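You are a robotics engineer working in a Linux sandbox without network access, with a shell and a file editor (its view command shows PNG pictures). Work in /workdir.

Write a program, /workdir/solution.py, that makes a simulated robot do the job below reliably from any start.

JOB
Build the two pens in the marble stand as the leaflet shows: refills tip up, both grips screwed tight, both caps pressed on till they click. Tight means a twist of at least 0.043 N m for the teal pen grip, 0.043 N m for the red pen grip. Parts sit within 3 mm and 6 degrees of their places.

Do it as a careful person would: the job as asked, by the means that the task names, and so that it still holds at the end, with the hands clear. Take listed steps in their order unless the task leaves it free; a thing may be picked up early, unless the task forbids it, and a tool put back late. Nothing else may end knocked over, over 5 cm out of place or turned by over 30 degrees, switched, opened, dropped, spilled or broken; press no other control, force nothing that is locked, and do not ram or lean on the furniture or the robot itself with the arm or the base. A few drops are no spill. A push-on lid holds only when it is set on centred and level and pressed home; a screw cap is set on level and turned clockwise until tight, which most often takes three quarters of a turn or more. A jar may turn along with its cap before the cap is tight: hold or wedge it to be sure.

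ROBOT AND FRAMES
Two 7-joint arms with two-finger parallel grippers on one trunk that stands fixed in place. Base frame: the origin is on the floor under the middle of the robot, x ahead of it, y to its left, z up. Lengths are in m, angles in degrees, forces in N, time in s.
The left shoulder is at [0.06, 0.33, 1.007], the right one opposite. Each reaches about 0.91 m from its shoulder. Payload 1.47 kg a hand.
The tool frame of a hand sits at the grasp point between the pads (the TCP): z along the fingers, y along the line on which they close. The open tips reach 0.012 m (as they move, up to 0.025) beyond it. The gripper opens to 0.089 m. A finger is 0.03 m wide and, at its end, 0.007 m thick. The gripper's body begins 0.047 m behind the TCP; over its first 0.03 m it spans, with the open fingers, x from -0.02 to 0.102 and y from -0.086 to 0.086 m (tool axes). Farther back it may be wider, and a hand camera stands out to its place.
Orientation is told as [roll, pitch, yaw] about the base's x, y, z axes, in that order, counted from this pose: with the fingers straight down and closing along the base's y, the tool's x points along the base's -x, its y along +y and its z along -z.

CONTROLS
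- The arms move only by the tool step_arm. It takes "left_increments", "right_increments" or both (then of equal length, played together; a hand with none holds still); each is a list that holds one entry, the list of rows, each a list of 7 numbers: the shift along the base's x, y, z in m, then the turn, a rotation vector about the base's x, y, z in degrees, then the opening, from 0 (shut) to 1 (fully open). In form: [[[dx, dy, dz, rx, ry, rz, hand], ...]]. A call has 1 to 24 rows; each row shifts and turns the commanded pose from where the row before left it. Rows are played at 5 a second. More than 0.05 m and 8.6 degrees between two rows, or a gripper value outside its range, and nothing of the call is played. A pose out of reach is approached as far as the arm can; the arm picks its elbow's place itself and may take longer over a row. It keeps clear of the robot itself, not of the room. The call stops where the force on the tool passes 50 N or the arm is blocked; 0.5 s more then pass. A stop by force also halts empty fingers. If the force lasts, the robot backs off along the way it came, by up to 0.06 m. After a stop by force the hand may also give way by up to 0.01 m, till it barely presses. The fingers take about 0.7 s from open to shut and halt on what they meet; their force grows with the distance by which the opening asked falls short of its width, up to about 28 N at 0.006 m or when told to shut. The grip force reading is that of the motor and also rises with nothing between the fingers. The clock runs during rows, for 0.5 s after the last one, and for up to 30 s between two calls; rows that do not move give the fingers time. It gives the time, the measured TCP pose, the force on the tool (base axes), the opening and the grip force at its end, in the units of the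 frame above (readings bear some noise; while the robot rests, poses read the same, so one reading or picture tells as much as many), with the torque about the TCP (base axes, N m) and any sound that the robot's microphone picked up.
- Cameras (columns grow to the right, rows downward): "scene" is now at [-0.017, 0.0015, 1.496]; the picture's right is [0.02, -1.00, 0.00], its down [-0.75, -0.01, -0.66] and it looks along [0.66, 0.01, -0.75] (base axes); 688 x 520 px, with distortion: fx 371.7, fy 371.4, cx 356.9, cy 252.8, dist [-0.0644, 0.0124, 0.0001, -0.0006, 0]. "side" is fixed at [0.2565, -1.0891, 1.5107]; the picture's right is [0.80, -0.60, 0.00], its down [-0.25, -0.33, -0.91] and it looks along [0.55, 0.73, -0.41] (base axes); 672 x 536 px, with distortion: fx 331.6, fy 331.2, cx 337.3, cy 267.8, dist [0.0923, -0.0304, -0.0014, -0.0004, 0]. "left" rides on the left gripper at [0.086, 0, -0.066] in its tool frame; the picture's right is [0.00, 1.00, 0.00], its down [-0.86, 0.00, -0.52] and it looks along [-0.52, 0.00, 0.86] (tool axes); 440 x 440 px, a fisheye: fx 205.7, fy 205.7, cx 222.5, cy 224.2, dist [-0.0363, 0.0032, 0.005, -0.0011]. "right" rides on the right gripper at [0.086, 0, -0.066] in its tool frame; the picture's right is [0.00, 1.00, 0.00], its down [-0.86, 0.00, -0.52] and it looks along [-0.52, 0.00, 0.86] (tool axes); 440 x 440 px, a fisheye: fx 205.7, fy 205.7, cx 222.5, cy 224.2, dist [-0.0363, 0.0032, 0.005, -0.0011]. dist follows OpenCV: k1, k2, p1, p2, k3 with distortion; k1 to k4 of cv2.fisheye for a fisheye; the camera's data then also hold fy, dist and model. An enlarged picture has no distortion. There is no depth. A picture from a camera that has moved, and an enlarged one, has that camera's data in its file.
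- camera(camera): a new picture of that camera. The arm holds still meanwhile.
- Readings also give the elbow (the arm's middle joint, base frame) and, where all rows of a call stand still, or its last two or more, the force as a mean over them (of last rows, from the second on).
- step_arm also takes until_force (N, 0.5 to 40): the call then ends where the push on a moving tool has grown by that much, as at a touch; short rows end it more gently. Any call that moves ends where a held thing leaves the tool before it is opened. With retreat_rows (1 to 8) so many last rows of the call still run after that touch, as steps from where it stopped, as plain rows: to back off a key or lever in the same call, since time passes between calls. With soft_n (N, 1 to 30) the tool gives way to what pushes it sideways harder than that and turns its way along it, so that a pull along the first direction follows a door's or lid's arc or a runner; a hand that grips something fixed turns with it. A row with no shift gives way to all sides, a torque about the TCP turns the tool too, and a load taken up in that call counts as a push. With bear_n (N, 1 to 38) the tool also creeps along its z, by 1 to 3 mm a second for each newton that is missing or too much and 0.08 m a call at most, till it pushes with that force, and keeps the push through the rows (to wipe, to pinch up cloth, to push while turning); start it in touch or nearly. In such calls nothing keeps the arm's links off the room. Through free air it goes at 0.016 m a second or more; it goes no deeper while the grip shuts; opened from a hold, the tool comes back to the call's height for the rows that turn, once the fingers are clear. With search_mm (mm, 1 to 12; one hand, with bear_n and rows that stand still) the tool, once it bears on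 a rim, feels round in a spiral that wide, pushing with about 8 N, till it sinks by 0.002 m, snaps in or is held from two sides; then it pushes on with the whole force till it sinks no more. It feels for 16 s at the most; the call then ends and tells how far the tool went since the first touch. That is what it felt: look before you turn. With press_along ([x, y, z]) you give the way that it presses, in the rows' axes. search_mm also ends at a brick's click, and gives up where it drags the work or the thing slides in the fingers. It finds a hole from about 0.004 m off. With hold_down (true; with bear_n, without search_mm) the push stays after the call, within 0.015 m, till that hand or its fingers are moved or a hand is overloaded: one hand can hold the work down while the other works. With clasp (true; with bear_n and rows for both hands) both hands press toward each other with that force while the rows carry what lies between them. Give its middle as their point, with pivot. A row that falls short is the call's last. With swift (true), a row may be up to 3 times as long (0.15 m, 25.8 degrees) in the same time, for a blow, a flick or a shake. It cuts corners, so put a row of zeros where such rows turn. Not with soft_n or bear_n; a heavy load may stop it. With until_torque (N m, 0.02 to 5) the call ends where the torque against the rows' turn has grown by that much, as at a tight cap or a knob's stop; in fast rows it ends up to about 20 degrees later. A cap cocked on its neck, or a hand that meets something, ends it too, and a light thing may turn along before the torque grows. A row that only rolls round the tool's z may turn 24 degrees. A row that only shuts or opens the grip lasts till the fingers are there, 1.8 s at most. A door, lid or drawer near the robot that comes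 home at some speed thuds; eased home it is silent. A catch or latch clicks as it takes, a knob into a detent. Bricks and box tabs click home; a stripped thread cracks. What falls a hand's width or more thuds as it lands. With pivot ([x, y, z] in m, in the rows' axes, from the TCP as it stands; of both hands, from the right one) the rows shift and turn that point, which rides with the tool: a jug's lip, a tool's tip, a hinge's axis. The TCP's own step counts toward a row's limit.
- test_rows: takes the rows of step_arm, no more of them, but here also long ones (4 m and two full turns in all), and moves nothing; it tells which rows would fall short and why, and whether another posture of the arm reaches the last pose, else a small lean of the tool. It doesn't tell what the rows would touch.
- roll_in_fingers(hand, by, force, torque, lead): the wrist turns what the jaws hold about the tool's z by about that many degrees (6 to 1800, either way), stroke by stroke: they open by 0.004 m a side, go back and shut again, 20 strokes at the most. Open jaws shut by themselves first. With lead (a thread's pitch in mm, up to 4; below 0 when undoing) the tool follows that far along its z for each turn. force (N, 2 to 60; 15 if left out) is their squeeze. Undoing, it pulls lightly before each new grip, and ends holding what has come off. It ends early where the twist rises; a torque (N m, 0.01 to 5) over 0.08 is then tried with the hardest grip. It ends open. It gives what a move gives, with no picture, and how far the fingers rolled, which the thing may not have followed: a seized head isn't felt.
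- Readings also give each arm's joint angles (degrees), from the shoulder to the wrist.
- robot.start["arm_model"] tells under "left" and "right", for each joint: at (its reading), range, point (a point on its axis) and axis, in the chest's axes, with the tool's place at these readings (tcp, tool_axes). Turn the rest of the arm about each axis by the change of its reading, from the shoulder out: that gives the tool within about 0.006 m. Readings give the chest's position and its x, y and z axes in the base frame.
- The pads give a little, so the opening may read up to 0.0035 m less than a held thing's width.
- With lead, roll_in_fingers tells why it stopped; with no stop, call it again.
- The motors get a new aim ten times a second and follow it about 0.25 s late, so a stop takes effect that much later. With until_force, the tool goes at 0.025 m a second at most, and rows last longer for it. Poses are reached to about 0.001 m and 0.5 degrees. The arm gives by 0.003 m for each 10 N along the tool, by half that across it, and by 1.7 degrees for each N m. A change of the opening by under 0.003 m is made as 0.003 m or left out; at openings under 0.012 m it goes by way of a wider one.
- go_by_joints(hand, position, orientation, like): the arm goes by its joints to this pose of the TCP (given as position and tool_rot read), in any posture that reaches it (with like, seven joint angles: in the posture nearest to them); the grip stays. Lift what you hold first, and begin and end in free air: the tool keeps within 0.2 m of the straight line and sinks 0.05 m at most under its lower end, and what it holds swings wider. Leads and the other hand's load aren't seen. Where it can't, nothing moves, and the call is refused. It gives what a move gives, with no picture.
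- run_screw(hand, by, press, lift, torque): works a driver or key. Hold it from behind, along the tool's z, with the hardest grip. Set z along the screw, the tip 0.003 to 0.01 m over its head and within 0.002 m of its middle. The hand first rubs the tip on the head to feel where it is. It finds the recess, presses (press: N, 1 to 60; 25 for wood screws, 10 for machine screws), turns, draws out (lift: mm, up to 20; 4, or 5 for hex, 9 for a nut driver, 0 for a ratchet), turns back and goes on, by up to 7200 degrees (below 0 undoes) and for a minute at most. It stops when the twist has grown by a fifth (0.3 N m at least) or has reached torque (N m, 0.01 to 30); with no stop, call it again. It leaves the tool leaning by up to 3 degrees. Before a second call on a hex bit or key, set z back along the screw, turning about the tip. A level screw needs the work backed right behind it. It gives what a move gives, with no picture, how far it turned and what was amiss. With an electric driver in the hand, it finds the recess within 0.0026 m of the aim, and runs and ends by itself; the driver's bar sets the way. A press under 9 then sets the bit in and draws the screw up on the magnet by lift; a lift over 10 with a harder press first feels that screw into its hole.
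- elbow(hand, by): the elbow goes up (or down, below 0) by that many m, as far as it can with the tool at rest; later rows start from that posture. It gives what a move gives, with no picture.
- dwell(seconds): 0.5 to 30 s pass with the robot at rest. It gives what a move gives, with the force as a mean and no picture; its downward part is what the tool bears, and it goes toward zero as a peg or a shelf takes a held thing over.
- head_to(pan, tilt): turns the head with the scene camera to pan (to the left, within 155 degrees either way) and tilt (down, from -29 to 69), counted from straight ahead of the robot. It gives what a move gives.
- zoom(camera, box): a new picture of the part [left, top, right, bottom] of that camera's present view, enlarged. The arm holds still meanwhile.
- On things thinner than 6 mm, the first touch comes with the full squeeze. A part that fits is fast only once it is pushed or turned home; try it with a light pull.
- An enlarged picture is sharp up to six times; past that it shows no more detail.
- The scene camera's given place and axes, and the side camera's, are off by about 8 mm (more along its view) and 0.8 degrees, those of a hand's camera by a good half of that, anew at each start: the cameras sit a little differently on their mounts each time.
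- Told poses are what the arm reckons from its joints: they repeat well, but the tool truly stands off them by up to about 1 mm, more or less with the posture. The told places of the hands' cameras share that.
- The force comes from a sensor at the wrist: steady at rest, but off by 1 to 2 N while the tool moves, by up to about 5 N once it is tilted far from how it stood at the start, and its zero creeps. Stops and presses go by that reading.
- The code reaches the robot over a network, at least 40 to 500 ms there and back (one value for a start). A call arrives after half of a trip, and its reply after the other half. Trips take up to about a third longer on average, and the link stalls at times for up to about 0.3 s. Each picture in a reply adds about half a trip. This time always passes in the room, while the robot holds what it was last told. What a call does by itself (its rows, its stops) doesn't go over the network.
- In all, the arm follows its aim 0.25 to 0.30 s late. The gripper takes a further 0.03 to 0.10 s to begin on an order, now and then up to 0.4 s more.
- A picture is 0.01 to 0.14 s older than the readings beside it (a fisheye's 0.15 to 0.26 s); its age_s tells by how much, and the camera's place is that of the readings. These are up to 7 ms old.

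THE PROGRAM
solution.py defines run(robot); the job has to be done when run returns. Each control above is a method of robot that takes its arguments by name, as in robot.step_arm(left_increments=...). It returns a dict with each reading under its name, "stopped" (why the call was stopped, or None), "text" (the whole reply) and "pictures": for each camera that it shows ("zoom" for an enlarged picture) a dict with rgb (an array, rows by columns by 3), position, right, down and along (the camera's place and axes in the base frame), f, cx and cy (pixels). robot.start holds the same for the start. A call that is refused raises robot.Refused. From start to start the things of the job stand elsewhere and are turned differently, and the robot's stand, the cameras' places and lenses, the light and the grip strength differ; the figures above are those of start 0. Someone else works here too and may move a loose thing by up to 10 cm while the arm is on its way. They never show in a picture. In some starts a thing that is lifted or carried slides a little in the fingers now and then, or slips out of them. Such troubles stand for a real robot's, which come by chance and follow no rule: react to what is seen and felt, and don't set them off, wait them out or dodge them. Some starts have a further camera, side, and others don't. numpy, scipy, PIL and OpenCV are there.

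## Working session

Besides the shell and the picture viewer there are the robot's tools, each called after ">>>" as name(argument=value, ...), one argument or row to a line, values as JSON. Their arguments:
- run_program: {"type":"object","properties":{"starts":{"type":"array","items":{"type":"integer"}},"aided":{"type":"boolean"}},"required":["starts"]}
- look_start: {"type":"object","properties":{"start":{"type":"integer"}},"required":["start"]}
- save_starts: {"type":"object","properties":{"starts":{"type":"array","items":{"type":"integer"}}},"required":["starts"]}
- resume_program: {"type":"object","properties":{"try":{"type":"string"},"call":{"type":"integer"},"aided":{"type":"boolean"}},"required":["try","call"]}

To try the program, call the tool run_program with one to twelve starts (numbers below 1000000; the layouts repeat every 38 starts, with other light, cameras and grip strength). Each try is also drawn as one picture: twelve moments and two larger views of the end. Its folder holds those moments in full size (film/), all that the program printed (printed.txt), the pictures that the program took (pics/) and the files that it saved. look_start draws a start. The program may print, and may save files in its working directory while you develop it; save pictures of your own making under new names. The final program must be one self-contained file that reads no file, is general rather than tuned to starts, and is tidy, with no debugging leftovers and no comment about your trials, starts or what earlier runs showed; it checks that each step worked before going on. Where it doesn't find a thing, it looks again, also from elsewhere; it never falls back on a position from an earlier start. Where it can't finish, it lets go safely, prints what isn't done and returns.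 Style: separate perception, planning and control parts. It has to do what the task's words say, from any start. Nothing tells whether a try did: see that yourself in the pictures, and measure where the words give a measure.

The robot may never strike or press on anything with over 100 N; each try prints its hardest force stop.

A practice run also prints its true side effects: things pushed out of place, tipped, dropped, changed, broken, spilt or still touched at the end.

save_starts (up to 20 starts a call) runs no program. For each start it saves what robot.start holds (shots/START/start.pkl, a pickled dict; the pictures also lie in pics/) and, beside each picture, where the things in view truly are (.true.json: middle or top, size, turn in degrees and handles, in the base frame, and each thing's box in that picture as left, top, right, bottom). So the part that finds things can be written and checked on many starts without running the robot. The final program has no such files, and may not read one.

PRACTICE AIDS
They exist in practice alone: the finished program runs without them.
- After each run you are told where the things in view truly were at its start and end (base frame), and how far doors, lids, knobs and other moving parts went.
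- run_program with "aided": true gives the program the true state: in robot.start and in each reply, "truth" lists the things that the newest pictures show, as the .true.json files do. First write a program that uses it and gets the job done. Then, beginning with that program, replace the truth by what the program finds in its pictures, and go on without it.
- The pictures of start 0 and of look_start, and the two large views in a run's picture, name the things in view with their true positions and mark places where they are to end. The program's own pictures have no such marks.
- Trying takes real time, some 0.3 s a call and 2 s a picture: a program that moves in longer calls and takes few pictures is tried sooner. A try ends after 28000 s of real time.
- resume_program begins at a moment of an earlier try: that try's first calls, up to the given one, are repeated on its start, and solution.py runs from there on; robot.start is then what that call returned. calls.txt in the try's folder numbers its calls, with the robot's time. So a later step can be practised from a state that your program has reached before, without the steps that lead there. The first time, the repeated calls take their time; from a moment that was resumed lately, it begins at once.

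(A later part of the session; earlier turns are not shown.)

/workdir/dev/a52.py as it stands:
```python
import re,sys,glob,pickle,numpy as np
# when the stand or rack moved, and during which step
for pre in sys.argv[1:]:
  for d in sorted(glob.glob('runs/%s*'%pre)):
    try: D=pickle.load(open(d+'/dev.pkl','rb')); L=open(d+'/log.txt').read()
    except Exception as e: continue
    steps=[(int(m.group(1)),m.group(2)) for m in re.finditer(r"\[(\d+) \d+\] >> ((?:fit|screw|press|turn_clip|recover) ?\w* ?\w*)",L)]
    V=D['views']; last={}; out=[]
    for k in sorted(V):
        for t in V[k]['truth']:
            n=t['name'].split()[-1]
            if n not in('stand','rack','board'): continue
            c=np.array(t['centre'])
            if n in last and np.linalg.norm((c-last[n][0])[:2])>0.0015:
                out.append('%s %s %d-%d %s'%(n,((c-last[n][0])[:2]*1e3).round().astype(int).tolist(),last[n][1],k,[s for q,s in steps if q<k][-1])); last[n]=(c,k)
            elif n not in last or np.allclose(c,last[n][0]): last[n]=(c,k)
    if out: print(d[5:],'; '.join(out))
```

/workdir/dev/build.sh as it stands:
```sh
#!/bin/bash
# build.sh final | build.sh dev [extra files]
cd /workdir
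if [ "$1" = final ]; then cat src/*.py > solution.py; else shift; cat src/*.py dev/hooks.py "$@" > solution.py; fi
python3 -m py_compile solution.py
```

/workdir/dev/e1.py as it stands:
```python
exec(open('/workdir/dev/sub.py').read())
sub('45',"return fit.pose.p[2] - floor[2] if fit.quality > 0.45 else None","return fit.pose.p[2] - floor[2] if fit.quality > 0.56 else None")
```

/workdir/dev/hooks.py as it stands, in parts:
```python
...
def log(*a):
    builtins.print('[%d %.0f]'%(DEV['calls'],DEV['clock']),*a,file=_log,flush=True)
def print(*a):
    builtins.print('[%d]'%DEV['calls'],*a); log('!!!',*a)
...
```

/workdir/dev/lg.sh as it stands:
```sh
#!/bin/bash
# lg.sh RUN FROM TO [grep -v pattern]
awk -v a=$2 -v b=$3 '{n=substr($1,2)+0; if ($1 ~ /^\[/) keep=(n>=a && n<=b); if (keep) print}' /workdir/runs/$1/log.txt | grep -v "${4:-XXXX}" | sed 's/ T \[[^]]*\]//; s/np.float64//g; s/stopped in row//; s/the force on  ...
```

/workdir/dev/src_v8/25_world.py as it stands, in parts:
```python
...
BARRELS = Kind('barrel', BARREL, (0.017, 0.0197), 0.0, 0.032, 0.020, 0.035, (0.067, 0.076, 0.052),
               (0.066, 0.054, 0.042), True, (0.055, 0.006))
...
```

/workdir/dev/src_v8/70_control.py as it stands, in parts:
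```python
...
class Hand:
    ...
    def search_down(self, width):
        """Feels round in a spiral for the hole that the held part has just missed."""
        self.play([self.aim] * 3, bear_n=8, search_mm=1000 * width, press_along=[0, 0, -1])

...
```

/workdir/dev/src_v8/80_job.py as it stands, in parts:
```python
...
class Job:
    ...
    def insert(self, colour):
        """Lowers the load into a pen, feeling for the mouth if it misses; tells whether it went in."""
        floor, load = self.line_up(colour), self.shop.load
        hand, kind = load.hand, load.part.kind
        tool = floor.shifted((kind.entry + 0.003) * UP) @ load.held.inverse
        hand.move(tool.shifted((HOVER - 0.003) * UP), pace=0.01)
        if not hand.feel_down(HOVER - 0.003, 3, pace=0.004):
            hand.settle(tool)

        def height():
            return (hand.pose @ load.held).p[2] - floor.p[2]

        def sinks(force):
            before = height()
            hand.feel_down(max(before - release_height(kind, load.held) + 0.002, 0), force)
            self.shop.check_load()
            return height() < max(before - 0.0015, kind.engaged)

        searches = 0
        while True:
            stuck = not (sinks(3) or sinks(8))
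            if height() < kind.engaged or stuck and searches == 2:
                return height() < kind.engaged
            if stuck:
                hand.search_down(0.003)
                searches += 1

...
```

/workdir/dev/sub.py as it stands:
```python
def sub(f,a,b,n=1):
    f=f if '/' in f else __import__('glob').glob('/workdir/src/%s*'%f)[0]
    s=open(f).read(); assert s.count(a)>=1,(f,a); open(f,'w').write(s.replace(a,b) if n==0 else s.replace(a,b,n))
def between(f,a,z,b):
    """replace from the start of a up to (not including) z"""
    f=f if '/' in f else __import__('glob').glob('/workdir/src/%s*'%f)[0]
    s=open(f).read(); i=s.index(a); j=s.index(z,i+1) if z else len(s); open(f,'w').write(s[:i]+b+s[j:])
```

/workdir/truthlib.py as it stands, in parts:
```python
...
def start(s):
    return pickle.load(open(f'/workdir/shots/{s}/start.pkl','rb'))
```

>>> run_program(
  starts=[342,343,344,345,346,347,348,349,350,351,352,353],
  aided=true,
)

```text
start 342: the program ran to its end; ended at 976 s after 528 calls; force stops 0; side effects: none; picture: runs/043_start342/film.png
truly, at the start (base frame, m): teal pen barrel middle [0.647, 0.185, 0.794], turned -74.0 degrees; brass ring middle [0.533, -0.129, 0.744], turned 146.0 degrees; pen refill middle [0.579, 0.22, 0.809], turned -74.0 degrees; red pen barrel middle [0.632, 0.235, 0.794], turned -74.0 degrees; brass ring middle [0.572, -0.035, 0.744], turned -120.0 degrees; pen refill middle [0.594, 0.17, 0.809], turned -74.0 degrees; teal pen grip middle [0.527, 0.205, 0.78], turned -74.0 degrees; teal pen cap middle [0.568, 0.054, 0.748], turned -172.0 degrees; red pen grip middle [0.541, 0.155, 0.78], turned -74.0 degrees; red pen cap middle [0.548, -0.079, 0.748], turned -82.0 degrees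; barrel rack middle [0.587, 0.195, 0.754], turned -74.0 degrees; marble pen stand middle [0.67, -0.015, 0.76], turned -90.0 degrees; peg board middle [0.62, -0.2, 0.752], turned -90.0 degrees; diamond border block middle [0.71, 0.41, 0.752], turned 89.0 degrees; leaflet middle [0.546, 0.68, 0.873], turned 90.0 degrees; letter w block middle [0.779, 0.334, 0.752], turned 86.0 degrees
truly, at the end (base frame, m): teal pen barrel middle [0.67, 0.03, 0.796], turned -90.0 degrees; brass ring middle [0.67, 0.03, 0.84], turned 167.0 degrees; pen refill middle [0.67, -0.06, 0.816], turned -104.0 degrees; red pen barrel middle [0.67, -0.06, 0.796], turned -150.0 degrees; brass ring middle [0.67, -0.06, 0.84], turned -132.0 degrees; pen refill middle [0.67, 0.029, 0.816], turned -76.0 degrees; teal pen grip middle [0.67, 0.03, 0.856], turned -100.0 degrees; teal pen cap middle [0.669, 0.03, 0.87], turned -91.0 degrees; red pen grip middle [0.67, -0.06, 0.856], turned -100.0 degrees; red pen cap middle [0.669, -0.06, 0.87], turned -90.0 degrees; leaflet middle [0.546, 0.68, 0.873], turned 90.0 degrees
clock 976.3 calls 528

start 343: the program ran to its end; ended at 1055 s after 553 calls; force stops 0; side effects: none; picture: runs/043_start343/film.png
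truly, at the start (base frame, m): teal pen barrel middle [0.661, 0.224, 0.794], turned -79.0 degrees; brass ring middle [0.612, 0.029, 0.744], turned 177.0 degrees; pen refill middle [0.597, 0.264, 0.809], turned -79.0 degrees; red pen barrel middle [0.651, 0.275, 0.794], turned -79.0 degrees; brass ring middle [0.531, 0.035, 0.744], turned 31.0 degrees; pen refill middle [0.607, 0.213, 0.809], turned -79.0 degrees; teal pen grip middle [0.543, 0.253, 0.78], turned -79.0 degrees; teal pen cap middle [0.555, -0.043, 0.748], turned -65.0 degrees; red pen grip middle [0.553, 0.202, 0.78], turned -79.0 degrees; red pen cap middle [0.699, -0.096, 0.756], turned 19.0 degrees; barrel rack middle [0.602, 0.239, 0.754], turned -79.0 degrees
truly, at the end (base frame, m): teal pen barrel middle [0.72, 0.08, 0.796], turned -90.0 degrees; brass ring middle [0.719, 0.08, 0.84], turned 177.0 degrees; pen refill middle [0.72, -0.01, 0.816], turned -104.0 degrees; red pen barrel middle [0.72, -0.01, 0.796], turned -90.0 degrees; brass ring middle [0.719, -0.01, 0.84], turned 42.0 degrees; pen refill middle [0.72, 0.079, 0.816], turned -97.0 degrees; teal pen grip middle [0.72, 0.08, 0.856], turned -90.0 degrees; teal pen cap middle [0.719, 0.08, 0.87], turned -90.0 degrees; red pen grip middle [0.72, -0.01, 0.856], turned -100.0 degrees; red pen cap middle [0.719, -0.01, 0.87], turned -87.0 degrees
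clock 1054.7 calls 553

start 344: the program ran to its end; ended at 1002 s after 499 calls; force stops 0; side effects: none; picture: runs/043_start344/film.png
truly, at the start (base frame, m): teal pen barrel middle [0.628, 0.183, 0.794], turned -71.0 degrees; brass ring middle [0.463, -0.203, 0.744], turned -42.0 degrees; pen refill middle [0.559, 0.214, 0.809], turned -71.0 degrees; red pen barrel middle [0.611, 0.232, 0.794], turned -71.0 degrees; brass ring middle [0.543, -0.106, 0.744], turned -178.0 degrees; pen refill middle [0.576, 0.165, 0.809], turned -71.0 degrees; teal pen grip middle [0.507, 0.196, 0.78], turned -71.0 degrees; teal pen cap middle [0.6, 0.043, 0.748], turned -169.0 degrees; red pen grip middle [0.524, 0.147, 0.78], turned -71.0 degrees; red pen cap middle [0.475, 0.039, 0.748], turned -155.0 degrees; peg board middle [0.62, -0.2, 0.752], turned -90.0 degrees; barrel rack middle [0.568, 0.19, 0.754], turned -71.0 degrees; marble pen stand middle [0.67, -0.015, 0.76], turned -90.0 degrees; diamond border block middle [0.71, 0.41, 0.752], turned 89.0 degrees
truly, at the end (base frame, m): teal pen barrel middle [0.67, 0.03, 0.796], turned -30.0 degrees; brass ring middle [0.67, 0.03, 0.84], turned -21.0 degrees; pen refill middle [0.67, -0.06, 0.816], turned -84.0 degrees; red pen barrel middle [0.67, -0.06, 0.796], turned -150.0 degrees; brass ring middle [0.67, -0.06, 0.84], turned -171.0 degrees; pen refill middle [0.67, 0.03, 0.816], turned -69.0 degrees; teal pen grip middle [0.67, 0.03, 0.856], turned -116.0 degrees; teal pen cap middle [0.669, 0.03, 0.87], turned -88.0 degrees; red pen grip middle [0.67, -0.06, 0.856], turned -81.0 degrees; red pen cap middle [0.669, -0.06, 0.87], turned -88.0 degrees; leaflet middle [0.546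, 0.68, 0.873], turned 90.0 degrees
clock 1002.0 calls 499

start 345: the program ran to its end; ended at 1329 s after 560 calls; force stops 0; side effects: none; picture: runs/043_start345/film.png
truly, at the start (base frame, m): teal pen barrel middle [0.744, 0.081, 0.794], turned -103.0 degrees; brass ring middle [0.558, -0.23, 0.744], turned 118.0 degrees; pen refill middle [0.703, 0.144, 0.809], turned -103.0 degrees; red pen barrel middle [0.756, 0.132, 0.794], turned -103.0 degrees; brass ring middle [0.631, -0.112, 0.744], turned -71.0 degrees; pen refill middle [0.691, 0.094, 0.809], turned -103.0 degrees; teal pen grip middle [0.649, 0.157, 0.78], turned -103.0 degrees; teal pen cap middle [0.669, -0.247, 0.748], turned 104.0 degrees; red pen grip middle [0.637, 0.107, 0.78], turned -103.0 degrees; red pen cap middle [0.576, -0.107, 0.748], turned 38.0 degrees; barrel rack middle [0.697, 0.119, 0.754], turned -103.0 degrees; diamond border block middle [0.76, 0.31, 0.752], turned 89.0 degrees; leaflet middle [0.596, 0.58, 0.873], turned 90.0 degrees
truly, at the end (base frame, m): teal pen barrel middle [0.72, -0.07, 0.796], turned -150.0 degrees; brass ring middle [0.72, -0.07, 0.84], turned 137.0 degrees; pen refill middle [0.72, -0.07, 0.816], turned -134.0 degrees; red pen barrel middle [0.72, -0.16, 0.796], turned -150.0 degrees; brass ring middle [0.72, -0.161, 0.84], turned -60.0 degrees; pen refill middle [0.72, -0.16, 0.816], turned -120.0 degrees; teal pen grip middle [0.72, -0.07, 0.856], turned -121.0 degrees; teal pen cap middle [0.719, -0.07, 0.87], turned -90.0 degrees; red pen grip middle [0.72, -0.16, 0.856], turned -121.0 degrees; red pen cap middle [0.719, -0.16, 0.87], turned -90.0 degrees; leaflet middle [0.596, 0.58, 0.873], turned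 90.0 degrees
[469] Trouble with getting the red pen's cap put in place: the right hand did not arrive: stopped in row 13 (right hand): the held thing left the tool; the commanded pose is now the measured one.
clock 1329.2 calls 560

start 346: the program ran to its end; ended at 1100 s after 586 calls; force stops 0; side effects: none; picture: runs/043_start346/film.png
truly, at the start (base frame, m): teal pen barrel middle [0.748, 0.111, 0.794], turned -75.0 degrees; brass ring middle [0.6, -0.294, 0.744], turned -113.0 degrees; pen refill middle [0.681, 0.147, 0.809], turned -75.0 degrees; red pen barrel middle [0.734, 0.161, 0.794], turned -75.0 degrees; brass ring middle [0.642, -0.155, 0.744], turned 52.0 degrees; pen refill middle [0.695, 0.097, 0.809], turned -75.0 degrees; teal pen grip middle [0.628, 0.132, 0.78], turned -75.0 degrees; teal pen cap middle [0.583, -0.108, 0.748], turned 39.0 degrees; red pen grip middle [0.642, 0.082, 0.78], turned -75.0 degrees; red pen cap middle [0.678, -0.012, 0.748], turned 146.0 degrees; barrel rack middle [0.688, 0.122, 0.754], turned -75.0 degrees
truly, at the end (base frame, m): teal pen barrel middle [0.77, -0.02, 0.796], turned -90.0 degrees; brass ring middle [0.77, -0.11, 0.84], turned -133.0 degrees; pen refill middle [0.77, -0.02, 0.816], turned -86.0 degrees; red pen barrel middle [0.77, -0.11, 0.796], turned -30.0 degrees; brass ring middle [0.769, -0.02, 0.84], turned 73.0 degrees; pen refill middle [0.77, -0.111, 0.816], turned -96.0 degrees; teal pen grip middle [0.77, -0.02, 0.856], turned -89.0 degrees; teal pen cap middle [0.769, -0.02, 0.87], turned -90.0 degrees; red pen grip middle [0.77, -0.11, 0.856], turned -99.0 degrees; red pen cap middle [0.769, -0.11, 0.87], turned -91.0 degrees
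clock 1100.0 calls 586

start 347: the program ran to its end; ended at 1198 s after 554 calls; force stops 0; side effects: none; picture: runs/043_start347/film.png
truly, at the start (base frame, m): teal pen barrel middle [0.606, 0.296, 0.794], turned -58.0 degrees; brass ring middle [0.474, -0.075, 0.744], turned -151.0 degrees; pen refill middle [0.532, 0.311, 0.809], turned -58.0 degrees; red pen barrel middle [0.579, 0.34, 0.794], turned -58.0 degrees; brass ring middle [0.478, 0.133, 0.744], turned 84.0 degrees; pen refill middle [0.559, 0.267, 0.809], turned -58.0 degrees; teal pen grip middle [0.485, 0.283, 0.78], turned -58.0 degrees; teal pen cap middle [0.616, -0.182, 0.748], turned -21.0 degrees; red pen grip middle [0.512, 0.238, 0.78], turned -58.0 degrees; red pen cap middle [0.479, 0.044, 0.748], turned -59.0 degrees; marble pen stand middle [0.62, 0.085, 0.76], turned -90.0 degrees; barrel rack middle [0.545, 0.289, 0.754], turned -58.0 degrees; peg board middle [0.57, -0.1, 0.752], turned -90.0 degrees; diamond border block middle [0.66, 0.51, 0.752], turned 89.0 degrees; leaflet middle [0.496, 0.78, 0.873], turned 90.0 degrees; letter w block middle [0.729, 0.434, 0.752], turned 86.0 degrees
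truly, at the end (base frame, m): teal pen barrel middle [0.619, 0.129, 0.796], turned -91.0 degrees; brass ring middle [0.618, 0.039, 0.84], turned -153.0 degrees; pen refill middle [0.619, 0.129, 0.816], turned -75.0 degrees; red pen barrel middle [0.618, 0.039, 0.796], turned -91.0 degrees; brass ring middle [0.619, 0.129, 0.84], turned 75.0 degrees; pen refill middle [0.618, 0.039, 0.816], turned -75.0 degrees; teal pen grip middle [0.619, 0.129, 0.856], turned -69.0 degrees; teal pen cap middle [0.618, 0.129, 0.87], turned -91.0 degrees; red pen grip middle [0.618, 0.039, 0.856], turned -80.0 degrees; red pen cap middle [0.617, 0.039, 0.87], turned -91.0 degrees; barrel rack middle [0.545, 0.289, 0.754], turned -58.0 degrees
clock 1197.9 calls 554

start 348: the program ran to its end; ended at 1334 s after 628 calls; force stops 0; side effects: none; picture: runs/043_start348/film.png
truly, at the start (base frame, m): teal pen barrel middle [0.738, 0.169, 0.794], turned -89.0 degrees; brass ring middle [0.803, 0.105, 0.744], turned 151.0 degrees; pen refill middle [0.683, 0.221, 0.809], turned -89.0 degrees; red pen barrel middle [0.738, 0.221, 0.794], turned -89.0 degrees; brass ring middle [0.747, -0.144, 0.744], turned 62.0 degrees; pen refill middle [0.683, 0.169, 0.809], turned -89.0 degrees; teal pen grip middle [0.628, 0.22, 0.78], turned -89.0 degrees; teal pen cap middle [0.61, -0.216, 0.748], turned 144.0 degrees; red pen grip middle [0.628, 0.168, 0.78], turned -89.0 degrees; red pen cap middle [0.634, -0.108, 0.761], turned 71.0 degrees; peg board middle [0.635, -0.081, 0.752], turned -88.0 degrees; barrel rack middle [0.683, 0.195, 0.754], turned -89.0 degrees; marble pen stand middle [0.77, -0.015, 0.76], turned -90.0 degrees
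truly, at the end (base frame, m): teal pen barrel middle [0.77, 0.03, 0.796], turned -90.0 degrees; brass ring middle [0.77, -0.06, 0.84], turned -180.0 degrees; pen refill middle [0.77, -0.06, 0.816], turned -73.0 degrees; red pen barrel middle [0.77, -0.06, 0.796], turned -90.0 degrees; brass ring middle [0.77, 0.03, 0.84], turned 43.0 degrees; pen refill middle [0.77, 0.03, 0.816], turned -105.0 degrees; teal pen grip middle [0.77, 0.03, 0.856], turned -111.0 degrees; teal pen cap middle [0.769, 0.03, 0.87], turned -91.0 degrees; red pen grip middle [0.77, -0.06, 0.856], turned -110.0 degrees; red pen cap middle [0.769, -0.06, 0.87], turned -89.0 degrees
[529] Trouble with getting the red pen's cap put in place: the cap is not where it was.
clock 1333.7 calls 628

start 349: the program ran to its end; ended at 1133 s after 590 calls; force stops 0; side effects: none; picture: runs/043_start349/film.png
truly, at the start (base frame, m): teal pen barrel middle [0.638, 0.172, 0.794], turned -78.0 degrees; brass ring middle [0.476, -0.171, 0.744], turned 126.0 degrees; pen refill middle [0.573, 0.211, 0.809], turned -78.0 degrees; red pen barrel middle [0.626, 0.222, 0.794], turned -78.0 degrees; brass ring middle [0.56, 0.004, 0.744], turned 163.0 degrees; pen refill middle [0.584, 0.16, 0.809], turned -78.0 degrees; teal pen grip middle [0.519, 0.199, 0.78], turned -78.0 degrees; teal pen cap middle [0.463, -0.05, 0.748], turned -147.0 degrees; red pen grip middle [0.53, 0.148, 0.78], turned -78.0 degrees; red pen cap middle [0.56, -0.052, 0.748], turned -117.0 degrees; peg board middle [0.62, -0.2, 0.752], turned -90.0 degrees; barrel rack middle [0.578, 0.185, 0.754], turned -78.0 degrees; marble pen stand middle [0.67, -0.015, 0.76], turned -90.0 degrees; diamond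 border block middle [0.71, 0.41, 0.752], turned 89.0 degrees
truly, at the end (base frame, m): teal pen barrel middle [0.67, 0.03, 0.796], turned -30.0 degrees; brass ring middle [0.67, 0.03, 0.84], turned 150.0 degrees; pen refill middle [0.67, 0.03, 0.816], turned -96.0 degrees; red pen barrel middle [0.67, -0.06, 0.796], turned -150.0 degrees; brass ring middle [0.67, -0.06, 0.84], turned 162.0 degrees; pen refill middle [0.67, -0.06, 0.816], turned -174.0 degrees; teal pen grip middle [0.67, 0.03, 0.856], turned -100.0 degrees; teal pen cap middle [0.669, 0.03, 0.87], turned -92.0 degrees; red pen grip middle [0.67, -0.06, 0.856], turned -110.0 degrees; red pen cap middle [0.669, -0.06, 0.87], turned -90.0 degrees; leaflet middle [0.546, 0.68, 0.873], turned 90.0 degrees
[204] Trouble with getting the red pen's refill put in place: the right hand did not arrive: stopped in row 13 (right hand): the held thing left the tool; the commanded pose is now the measured one.
[412] Trouble with getting the teal pen's cap put in place: the fingers did not close on the cap.
clock 1133.4 calls 590

start 350: the program ran to its end; ended at 1122 s after 520 calls; force stops 0; side effects: none; picture: runs/043_start350/film.png
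truly, at the start (base frame, m): teal pen barrel middle [0.688, 0.151, 0.794], turned -76.0 degrees; brass ring middle [0.512, -0.226, 0.744], turned -108.0 degrees; pen refill middle [0.622, 0.189, 0.809], turned -76.0 degrees; red pen barrel middle [0.675, 0.202, 0.794], turned -76.0 degrees; brass ring middle [0.639, -0.12, 0.744], turned -170.0 degrees; pen refill middle [0.634, 0.138, 0.809], turned -76.0 degrees; teal pen grip middle [0.568, 0.176, 0.78], turned -76.0 degrees; teal pen cap middle [0.809, -0.269, 0.748], turned -33.0 degrees; red pen grip middle [0.581, 0.125, 0.78], turned -76.0 degrees; red pen cap middle [0.558, -0.178, 0.748], turned 3.0 degrees; barrel rack middle [0.628, 0.163, 0.754], turned -76.0 degrees
truly, at the end (base frame, m): teal pen barrel middle [0.72, 0.03, 0.796], turned -90.0 degrees; brass ring middle [0.72, -0.061, 0.84], turned -89.0 degrees; pen refill middle [0.72, 0.029, 0.816], turned -85.0 degrees; red pen barrel middle [0.72, -0.06, 0.796], turned -150.0 degrees; brass ring middle [0.72, 0.03, 0.84], turned -163.0 degrees; pen refill middle [0.72, -0.06, 0.816], turned -84.0 degrees; teal pen grip middle [0.72, 0.03, 0.856], turned -100.0 degrees; teal pen cap middle [0.719, 0.03, 0.87], turned -87.0 degrees; red pen grip middle [0.72, -0.06, 0.856], turned -87.0 degrees; red pen cap middle [0.719, -0.06, 0.87], turned -90.0 degrees; leaflet middle [0.596, 0.68, 0.873], turned 90.0 degrees
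clock 1122.3 calls 520

start 351: the program ran to its end; ended at 1031 s after 560 calls; force stops 0; side effects: none; picture: runs/043_start351/film.png
truly, at the start (base frame, m): teal pen barrel middle [0.686, 0.082, 0.794], turned -91.0 degrees; brass ring middle [0.711, -0.289, 0.744], turned -172.0 degrees; pen refill middle [0.632, 0.135, 0.809], turned -91.0 degrees; red pen barrel middle [0.687, 0.134, 0.794], turned -91.0 degrees; brass ring middle [0.638, -0.081, 0.744], turned 84.0 degrees; pen refill middle [0.631, 0.083, 0.809], turned -91.0 degrees; teal pen grip middle [0.577, 0.136, 0.78], turned -91.0 degrees; teal pen cap middle [0.596, -0.288, 0.76], turned 87.0 degrees; red pen grip middle [0.576, 0.084, 0.78], turned -91.0 degrees; red pen cap middle [0.564, -0.215, 0.748], turned -2.0 degrees; peg board middle [0.621, -0.295, 0.752], turned -101.0 degrees; barrel rack middle [0.632, 0.109, 0.754], turned -91.0 degrees; marble pen stand middle [0.72, -0.115, 0.76], turned -90.0 degrees
truly, at the end (base frame, m): teal pen barrel middle [0.72, -0.07, 0.796], turned -90.0 degrees; brass ring middle [0.72, -0.16, 0.84], turned -162.0 degrees; pen refill middle [0.72, -0.16, 0.816], turned -116.0 degrees; red pen barrel middle [0.72, -0.16, 0.796], turned -90.0 degrees; brass ring middle [0.72, -0.071, 0.84], turned 75.0 degrees; pen refill middle [0.72, -0.07, 0.816], turned -108.0 degrees; teal pen grip middle [0.72, -0.07, 0.856], turned -122.0 degrees; teal pen cap middle [0.719, -0.07, 0.87], turned -90.0 degrees; red pen grip middle [0.72, -0.16, 0.856], turned -96.0 degrees; red pen cap middle [0.719, -0.16, 0.87], turned -87.0 degrees; leaflet middle [0.596, 0.58, 0.873], turned 90.0 degrees
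[475] Trouble with getting the red pen's cap put in place: the cap is not where it was.
clock 1030.8 calls 560

start 352: the program ran to its end; ended at 844 s after 469 calls; force stops 0; side effects: none; picture: runs/043_start352/film.png
truly, at the start (base frame, m): teal pen barrel middle [0.632, 0.073, 0.794], turned -122.0 degrees; brass ring middle [0.501, -0.086, 0.744], turned 30.0 degrees; pen refill middle [0.613, 0.146, 0.809], turned -122.0 degrees; red pen barrel middle [0.659, 0.117, 0.794], turned -122.0 degrees; brass ring middle [0.483, -0.241, 0.744], turned 42.0 degrees; pen refill middle [0.585, 0.102, 0.809], turned -122.0 degrees; teal pen grip middle [0.566, 0.175, 0.78], turned -122.0 degrees; teal pen cap middle [0.556, -0.159, 0.748], turned 70.0 degrees; red pen grip middle [0.538, 0.131, 0.78], turned -122.0 degrees; red pen cap middle [0.569, -0.205, 0.754], turned 108.0 degrees; barrel rack middle [0.599, 0.124, 0.754], turned -122.0 degrees
truly, at the end (base frame, m): teal pen barrel middle [0.67, -0.02, 0.796], turned -150.0 degrees; brass ring middle [0.67, -0.11, 0.84], turned 40.0 degrees; pen refill middle [0.671, -0.11, 0.816], turned -141.0 degrees; red pen barrel middle [0.67, -0.11, 0.796], turned -150.0 degrees; brass ring middle [0.67, -0.02, 0.84], turned 60.0 degrees; pen refill middle [0.67, -0.02, 0.816], turned -140.0 degrees; teal pen grip middle [0.67, -0.02, 0.856], turned -140.0 degrees; teal pen cap middle [0.669, -0.02, 0.87], turned -88.0 degrees; red pen grip middle [0.67, -0.11, 0.856], turned -129.0 degrees; red pen cap middle [0.669, -0.11, 0.87], turned -88.0 degrees; leaflet middle [0.546, 0.63, 0.873], turned 90.0 degrees
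clock 843.6 calls 469

start 353: the program ran to its end; ended at 1224 s after 585 calls; force stops 0; side effects: none; picture: runs/043_start353/film.png
truly, at the start (base frame, m): teal pen barrel middle [0.684, 0.175, 0.794], turned -98.0 degrees; brass ring middle [0.528, 0.118, 0.744], turned -69.0 degrees; pen refill middle [0.636, 0.234, 0.809], turned -98.0 degrees; red pen barrel middle [0.691, 0.226, 0.794], turned -98.0 degrees; brass ring middle [0.56, 0.033, 0.744], turned 43.0 degrees; pen refill middle [0.629, 0.182, 0.809], turned -98.0 degrees; teal pen grip middle [0.582, 0.241, 0.78], turned -98.0 degrees; teal pen cap middle [0.612, -0.137, 0.749], turned 48.0 degrees; red pen grip middle [0.575, 0.19, 0.78], turned -98.0 degrees; red pen cap middle [0.536, -0.028, 0.748], turned -49.0 degrees; barrel rack middle [0.633, 0.208, 0.754], turned -98.0 degrees; diamond border block middle [0.71, 0.41, 0.752], turned 89.0 degrees; marble pen stand middle [0.67, -0.015, 0.76], turned -90.0 degrees; peg board middle [0.554, -0.196, 0.752], turned -103.0 degrees; letter w block middle [0.779, 0.334, 0.752], turned 86.0 degrees; letter w block middle [0.779, 0.412, 0.752], turned 87.0 degrees
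truly, at the end (base frame, m): teal pen barrel middle [0.67, 0.03, 0.796], turned -90.0 degrees; brass ring middle [0.67, -0.06, 0.84], turned -91.0 degrees; pen refill middle [0.67, -0.059, 0.816], turned -47.0 degrees; red pen barrel middle [0.67, -0.06, 0.796], turned -150.0 degrees; brass ring middle [0.67, 0.03, 0.84], turned 42.0 degrees; pen refill middle [0.67, 0.031, 0.816], turned -110.0 degrees; teal pen grip middle [0.67, 0.03, 0.856], turned -118.0 degrees; teal pen cap middle [0.669, 0.03, 0.87], turned -87.0 degrees; red pen grip middle [0.67, -0.06, 0.856], turned -111.0 degrees; red pen cap middle [0.669, -0.06, 0.87], turned -88.0 degrees; leaflet middle [0.546, 0.68, 0.873], turned 90.0 degrees
[209] Trouble with getting the red pen's refill put in place: the left hand did not arrive: stopped in row 24 (left hand): the held thing left the tool; the commanded pose is now the measured one.
[426] Trouble with getting the teal pen's cap put in place: the right hand did not arrive: stopped in row 14 (right hand): the held thing left the tool; the commanded pose is now the measured one.
clock 1224.3 calls 585
```

```bash
cd /workdir; cat > dev/a56.py <<'E'
import re,sys,glob,pickle,numpy as np
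# health of runs: warnings that did not become failures
for pre in sys.argv[1:]:
  for d in sorted(glob.glob('runs/%s*'%pre)):
    L=open(d+'/log.txt').read(); D=pickle.load(open(d+'/dev.pkl','rb'))
    out=[]
    n=len(re.findall('search_mm',L)); out+=['search %d'%n] if n else []
    n=len(re.findall('go_by_joints',L))-2; out+=['unwind %d'%n] if n>0 else []
    n=len(re.findall('>> insert',L))-10; out+=['insert +%d'%n] if n else []
    n=len(re.findall('>> approach',L))-10; out+=['approach +%d'%n] if n else []
    n=len(re.findall('>> put_down',L)); out+=['put %d'%n] if n else []
    n=len(re.findall('>> reach_for',L))-2; out+=['clipturns %d'%n]
    n=len(re.findall("'heard'",L)); out+=['heard %s'%re.findall("'heard': \[?'([^']{0,14})",L)] if n!=2 else []
    low=[(f['shape'],round(f['q'],2)) for f in D['fits'] if False]
    miss=re.findall(r"\[(\d+) \d+\] << (find_on_pen|find_in_hand|refind) \(None",L); out+=['%s@%s'%(b,a) for a,b in miss]
    F=max(np.linalg.norm(eval(m)) for m in re.findall(r" F (\[[^\]]*\])",L)); out+=['Fmax %.0f'%F]
    tl={}
    for k in sorted(D['views']):
        for t in D['views'][k]['truth']:
            if 'refill' in t['name'] and abs(t['centre'][2]-.816)<.002: tl[round(t['centre'][1],2)]=t['tilt']
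    out+=['REFILL TILT %s'%tl] if any(v>3 for v in tl.values()) else []
    print(d[5:8]+d[14:],'; '.join(out))
E
python dev/a56.py 043; python dev/a52.py 043
```

```text
043342 clipturns 5; Fmax 17
043343 clipturns 3; Fmax 23
043344 clipturns 2; Fmax 27
043345 insert +1; approach +1; clipturns 4; find_on_pen@485; find_on_pen@488; find_on_pen@490; Fmax 25
043346 clipturns 4; Fmax 20
043347 search 1; unwind 1; clipturns 5; Fmax 19
043348 approach +1; clipturns 4; refind@529; find_on_pen@548; find_on_pen@550; find_on_pen@552; Fmax 22
043349 insert +1; approach +2; clipturns 4; heard ['thud', 'snap', 'snap']; find_on_pen@224; find_on_pen@227; find_on_pen@229; find_on_pen@432; find_on_pen@435; find_on_pen@437; Fmax 25
043350 clipturns 2; Fmax 22
043351 approach +1; clipturns 4; refind@475; find_on_pen@492; find_on_pen@495; find_on_pen@497; Fmax 28
043352 clipturns 2; Fmax 23
043353 insert +2; approach +2; clipturns 3; heard ['thud', 'snap', 'snap']; find_on_pen@229; find_on_pen@232; find_on_pen@234; find_on_pen@446; find_on_pen@449; find_on_pen@451; Fmax 23
043_start347 stand [-2, -1] 115-127 fit barrel red
043_start350 rack [297, -793] 313-401 fit cap teal; rack [-297, 794] 403-415 fit cap teal/workdir/dev/a56.py:13: SyntaxWarning: invalid escape sequence '\['
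  n=len(re.findall("'heard'",L)); out+=['heard %s'%re.findall("'heard': \[?'([^']{0,14})",L)] if n!=2 else []
```

View /workdir/runs/043_start353/film.png

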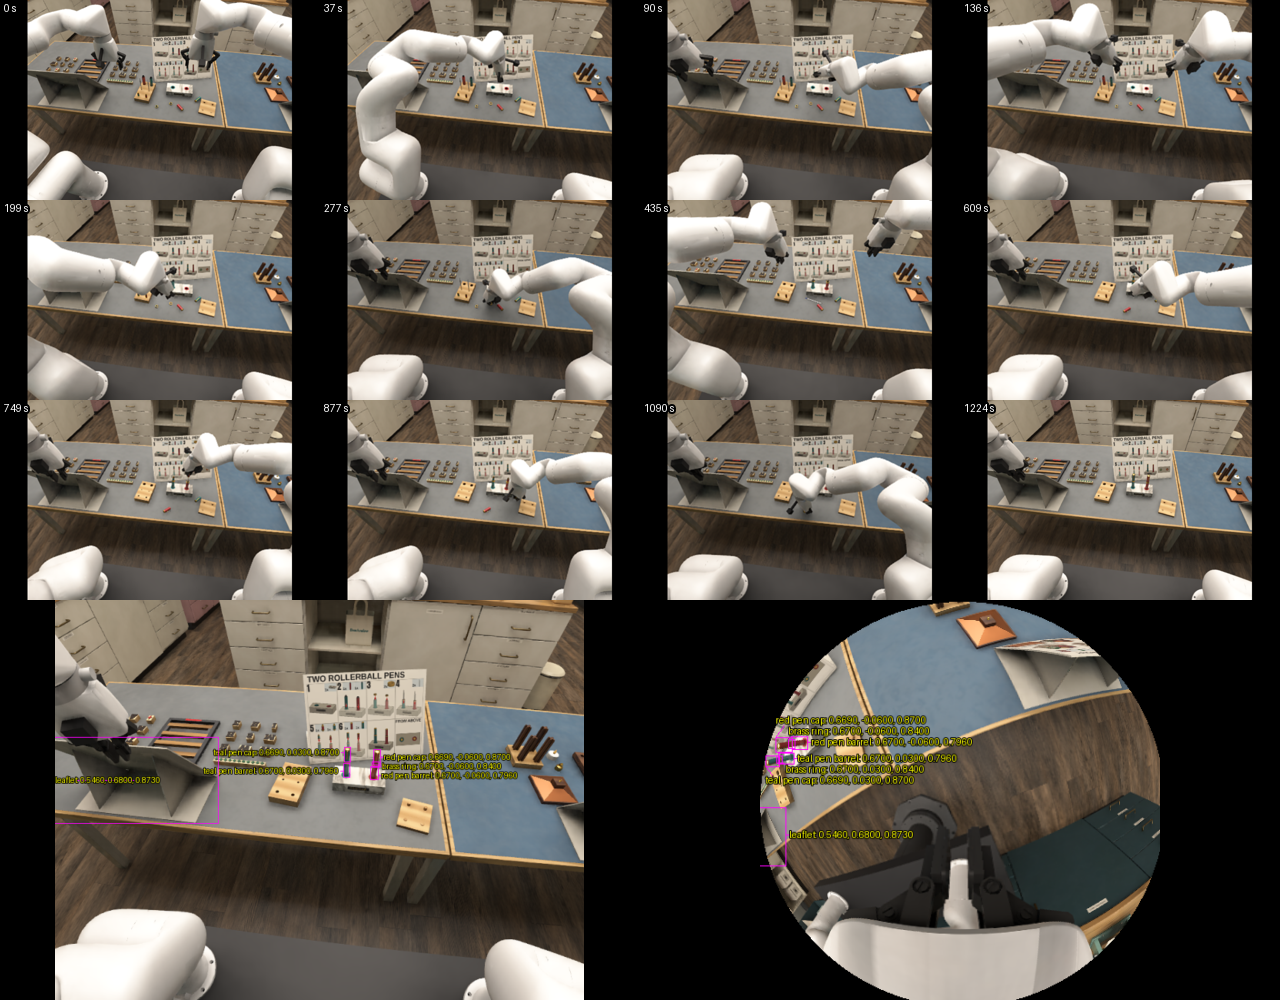

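```bash
cd /workdir; W=200 dev/lg.sh 043_start347 112 127 ' fit[0-9]' | sed 's/ q \[[^]]*\]//'; grep -n -B3 -A2 go_by_j runs/043_start347/log.txt | tail -7 | sed 's/ F .* q / q /' | cut -c1-150
```

```text
[112 246]    . l 23  [599.3,38.7,993.0] F [0.3,0.0,-0.3] op 0.0167 
[113 250]    . l 14  [598.8,38.4,887.4] F [0.4,0.0,-0.2] op 0.0167 
[115 250] << find_in_hand ([598.5,39.4,841.5],'guess',[598.6,39.2,841.4],[('red pen barrel',[599.0,39.0,841.0],-90.0,0)])
[116 254]    . l 4  [621.4,38.7,888.2] F [0.0,0.2,-0.1] op 0.0167 
[117 256]    . l 3 {'until_force': 3} [620.8,38.2,877.0] F [0.2,0.0,-0.2] op 0.0167 
[118 257]    . l 2  [620.8,38.2,876.8] F [0.2,0.0,-0.1] op 0.0167 
[119 258]    . l 2  [620.1,38.6,878.1] F [0.1,0.1,-0.2] op 0.0167 
[120 260]    . l 19 {'until_force': 3} [619.6,38.6,870.9] F [-0.1,0.0,-0.1] op 0.0167 {'stopped': ' 5 (left hand): FORCE
[121 262]    . l 16 {'until_force': 3} [619.7,38.5,871.1] F [-0.2,0.0,-0.1] op 0.0167 {'stopped': ' 3 (left hand): FORCE
[122 264]    . l 16 {'until_force': 8} [620.1,38.5,870.2] F [0.2,0.0,-0.5] op 0.0167 {'stopped': ' 4 (left hand): FORCE
[123 283]    . l 3 {'bear_n': 8,'search_mm': 3.0,'press_along': [0,0,-1]} [615.5,38.8,842.5] F [5.4,-1.6,7.1] op 0.0167 {'the left tool went since the first touch': [-0.0051
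[124 285]    . l 2 {'until_force': 3} [615.5,38.8,842.5] F [0.5,-0.1,0.8] op 0.0167 {'stopped': ' 2 (left hand): FORCE
[125 286]    . l 2  [615.5,38.8,842.4] F [0.2,0.1,0.3] op 0.0313 
[126 290]    . l 12  [430.9,71.8,928.4] F [-0.1,0.0,0.4] op 0.0313 
[127 290] << find_on_pen ((0.29),[('red pen barrel',[618.0,39.0,796.0],-91.0,0)])
[127 290] >> fit ring teal
[127 290] << plan_pick ('right','tilt',14,'held',[-8.6,0.0,28.4],'gap',0.007,'az',48)
[127 290] >> approach right
--
644-[384 841]   fit212 GRIP q0.76 [619.8, 38.4, 837.5] d [0.0, -0.0, -2.5] ax [0.0, 0.0, 57.3] yaw -0.1 [384]
645-[384 841] << find_on_pen (np.float64(0.5), [('red pen grip', [617.0, 39.0, 856.0], -82.0, 0), ('red pen barrel', [617.0, 40.0, 796.0], -93.0, 0)])
646-[385 844]    . l 9  [430.6, 71.6, 1129.3] q [-108, 24, 151, 117, -16, 65, 13] 
647:[386 848]    . l go_by_joints  [449.0, 299.3, 1129.8] q [4, -28, 1, 121, 0, 72, 0] 
648-[386 848] >> fit cap teal
649-[386 848] << plan_pick ('right', 'tilt', 78, 'held', [-25.8, 0.0, 26.5], 'gap', 0.007, 'az', -111)
```

```bash
cd /workdir; sed -i 's/re.findall("'"'"'heard'"'"': /re.findall(r"'"'"'heard'"'"': /' dev/a56.py; cat > solution.py <<'E'
import numpy as np
def run(robot):
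    s='left'
    p0=np.array(robot.start[s+'_position'])
    def go(rows,**k):
        r=robot.step_arm(**{s+'_increments':[rows]},**k)
        print(k,((np.array(r[s+'_position'])-p0)*1e3).round(1),r[s+'_contact_force'],r['clock'],(r['stopped'] or '')[:30],r.get('the left tool went since the first touch'))
    go([[0,0,0,0,0,0,0]]*3,bear_n=8,search_mm=1.5,press_along=[0,0,-1])
E
```

```text
(no output)
```

>>> resume_program(
  try="043_start347",
  call=122,
)

```text
start 347: the program ran to its end; ended at 283 s after 1 calls; force stops 0; side effects: pen red barrel is still touched; picture: runs/044_start347/film.png
truly, at the start (base frame, m): teal pen barrel middle [0.606, 0.296, 0.794], turned -58.0 degrees; brass ring middle [0.474, -0.075, 0.744], turned -151.0 degrees; pen refill middle [0.532, 0.311, 0.809], turned -58.0 degrees; red pen barrel middle [0.579, 0.34, 0.794], turned -58.0 degrees; brass ring middle [0.478, 0.133, 0.744], turned 84.0 degrees; pen refill middle [0.559, 0.267, 0.809], turned -58.0 degrees; teal pen grip middle [0.485, 0.283, 0.78], turned -58.0 degrees; teal pen cap middle [0.616, -0.182, 0.748], turned -21.0 degrees; red pen grip middle [0.512, 0.238, 0.78], turned -58.0 degrees; red pen cap middle [0.479, 0.044, 0.748], turned -59.0 degrees; marble pen stand middle [0.62, 0.085, 0.76], turned -90.0 degrees; barrel rack middle [0.545, 0.289, 0.754], turned -58.0 degrees; peg board middle [0.57, -0.1, 0.752], turned -90.0 degrees; diamond border block middle [0.66, 0.51, 0.752], turned 89.0 degrees; leaflet middle [0.496, 0.78, 0.873], turned 90.0 degrees; letter w block middle [0.729, 0.434, 0.752], turned 86.0 degrees
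truly, at the end (base frame, m): teal pen barrel middle [0.62, 0.13, 0.796], turned -90.0 degrees; brass ring middle [0.474, -0.075, 0.744], turned -151.0 degrees; pen refill middle [0.532, 0.311, 0.809], turned -58.0 degrees; red pen barrel middle [0.62, 0.04, 0.796], turned -90.0 degrees; brass ring middle [0.478, 0.133, 0.744], turned 84.0 degrees; pen refill middle [0.559, 0.267, 0.809], turned -58.0 degrees; teal pen grip middle [0.485, 0.283, 0.78], turned -58.0 degrees; teal pen cap middle [0.616, -0.182, 0.748], turned -21.0 degrees; red pen grip middle [0.512, 0.238, 0.78], turned -58.0 degrees; red pen cap middle [0.479, 0.044, 0.748], turned -59.0 degrees; marble pen stand middle [0.62, 0.085, 0.76], turned -90.0 degrees; peg board middle [0.57, -0.1, 0.752], turned -90.0 degrees; leaflet middle [0.833, 0.074, 0.873], turned -96.0 degrees; barrel rack middle [0.545, 0.289, 0.754], turned -58.0 degrees; letter w block middle [0.729, 0.434, 0.752], turned 86.0 degrees; letter m block middle [0.802, 0.434, 0.752], turned 87.0 degrees
{'bear_n': 8, 'search_mm': 1.5, 'press_along': [0, 0, -1]} [ -0.7   0.2 -27.9] [1.1, -1.0, 8.1] 282.9  [-0.0006, 0.0004, -0.0001]
```

```bash
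cd /workdir; python - <<'E'
exec(open('dev/sub.py').read())
sub('80',"hand.search_down(0.003)","hand.search_down(0.0015 if kind is BARRELS else 0.003)")
E
dev/build.sh dev
```

```text
(no output)
```

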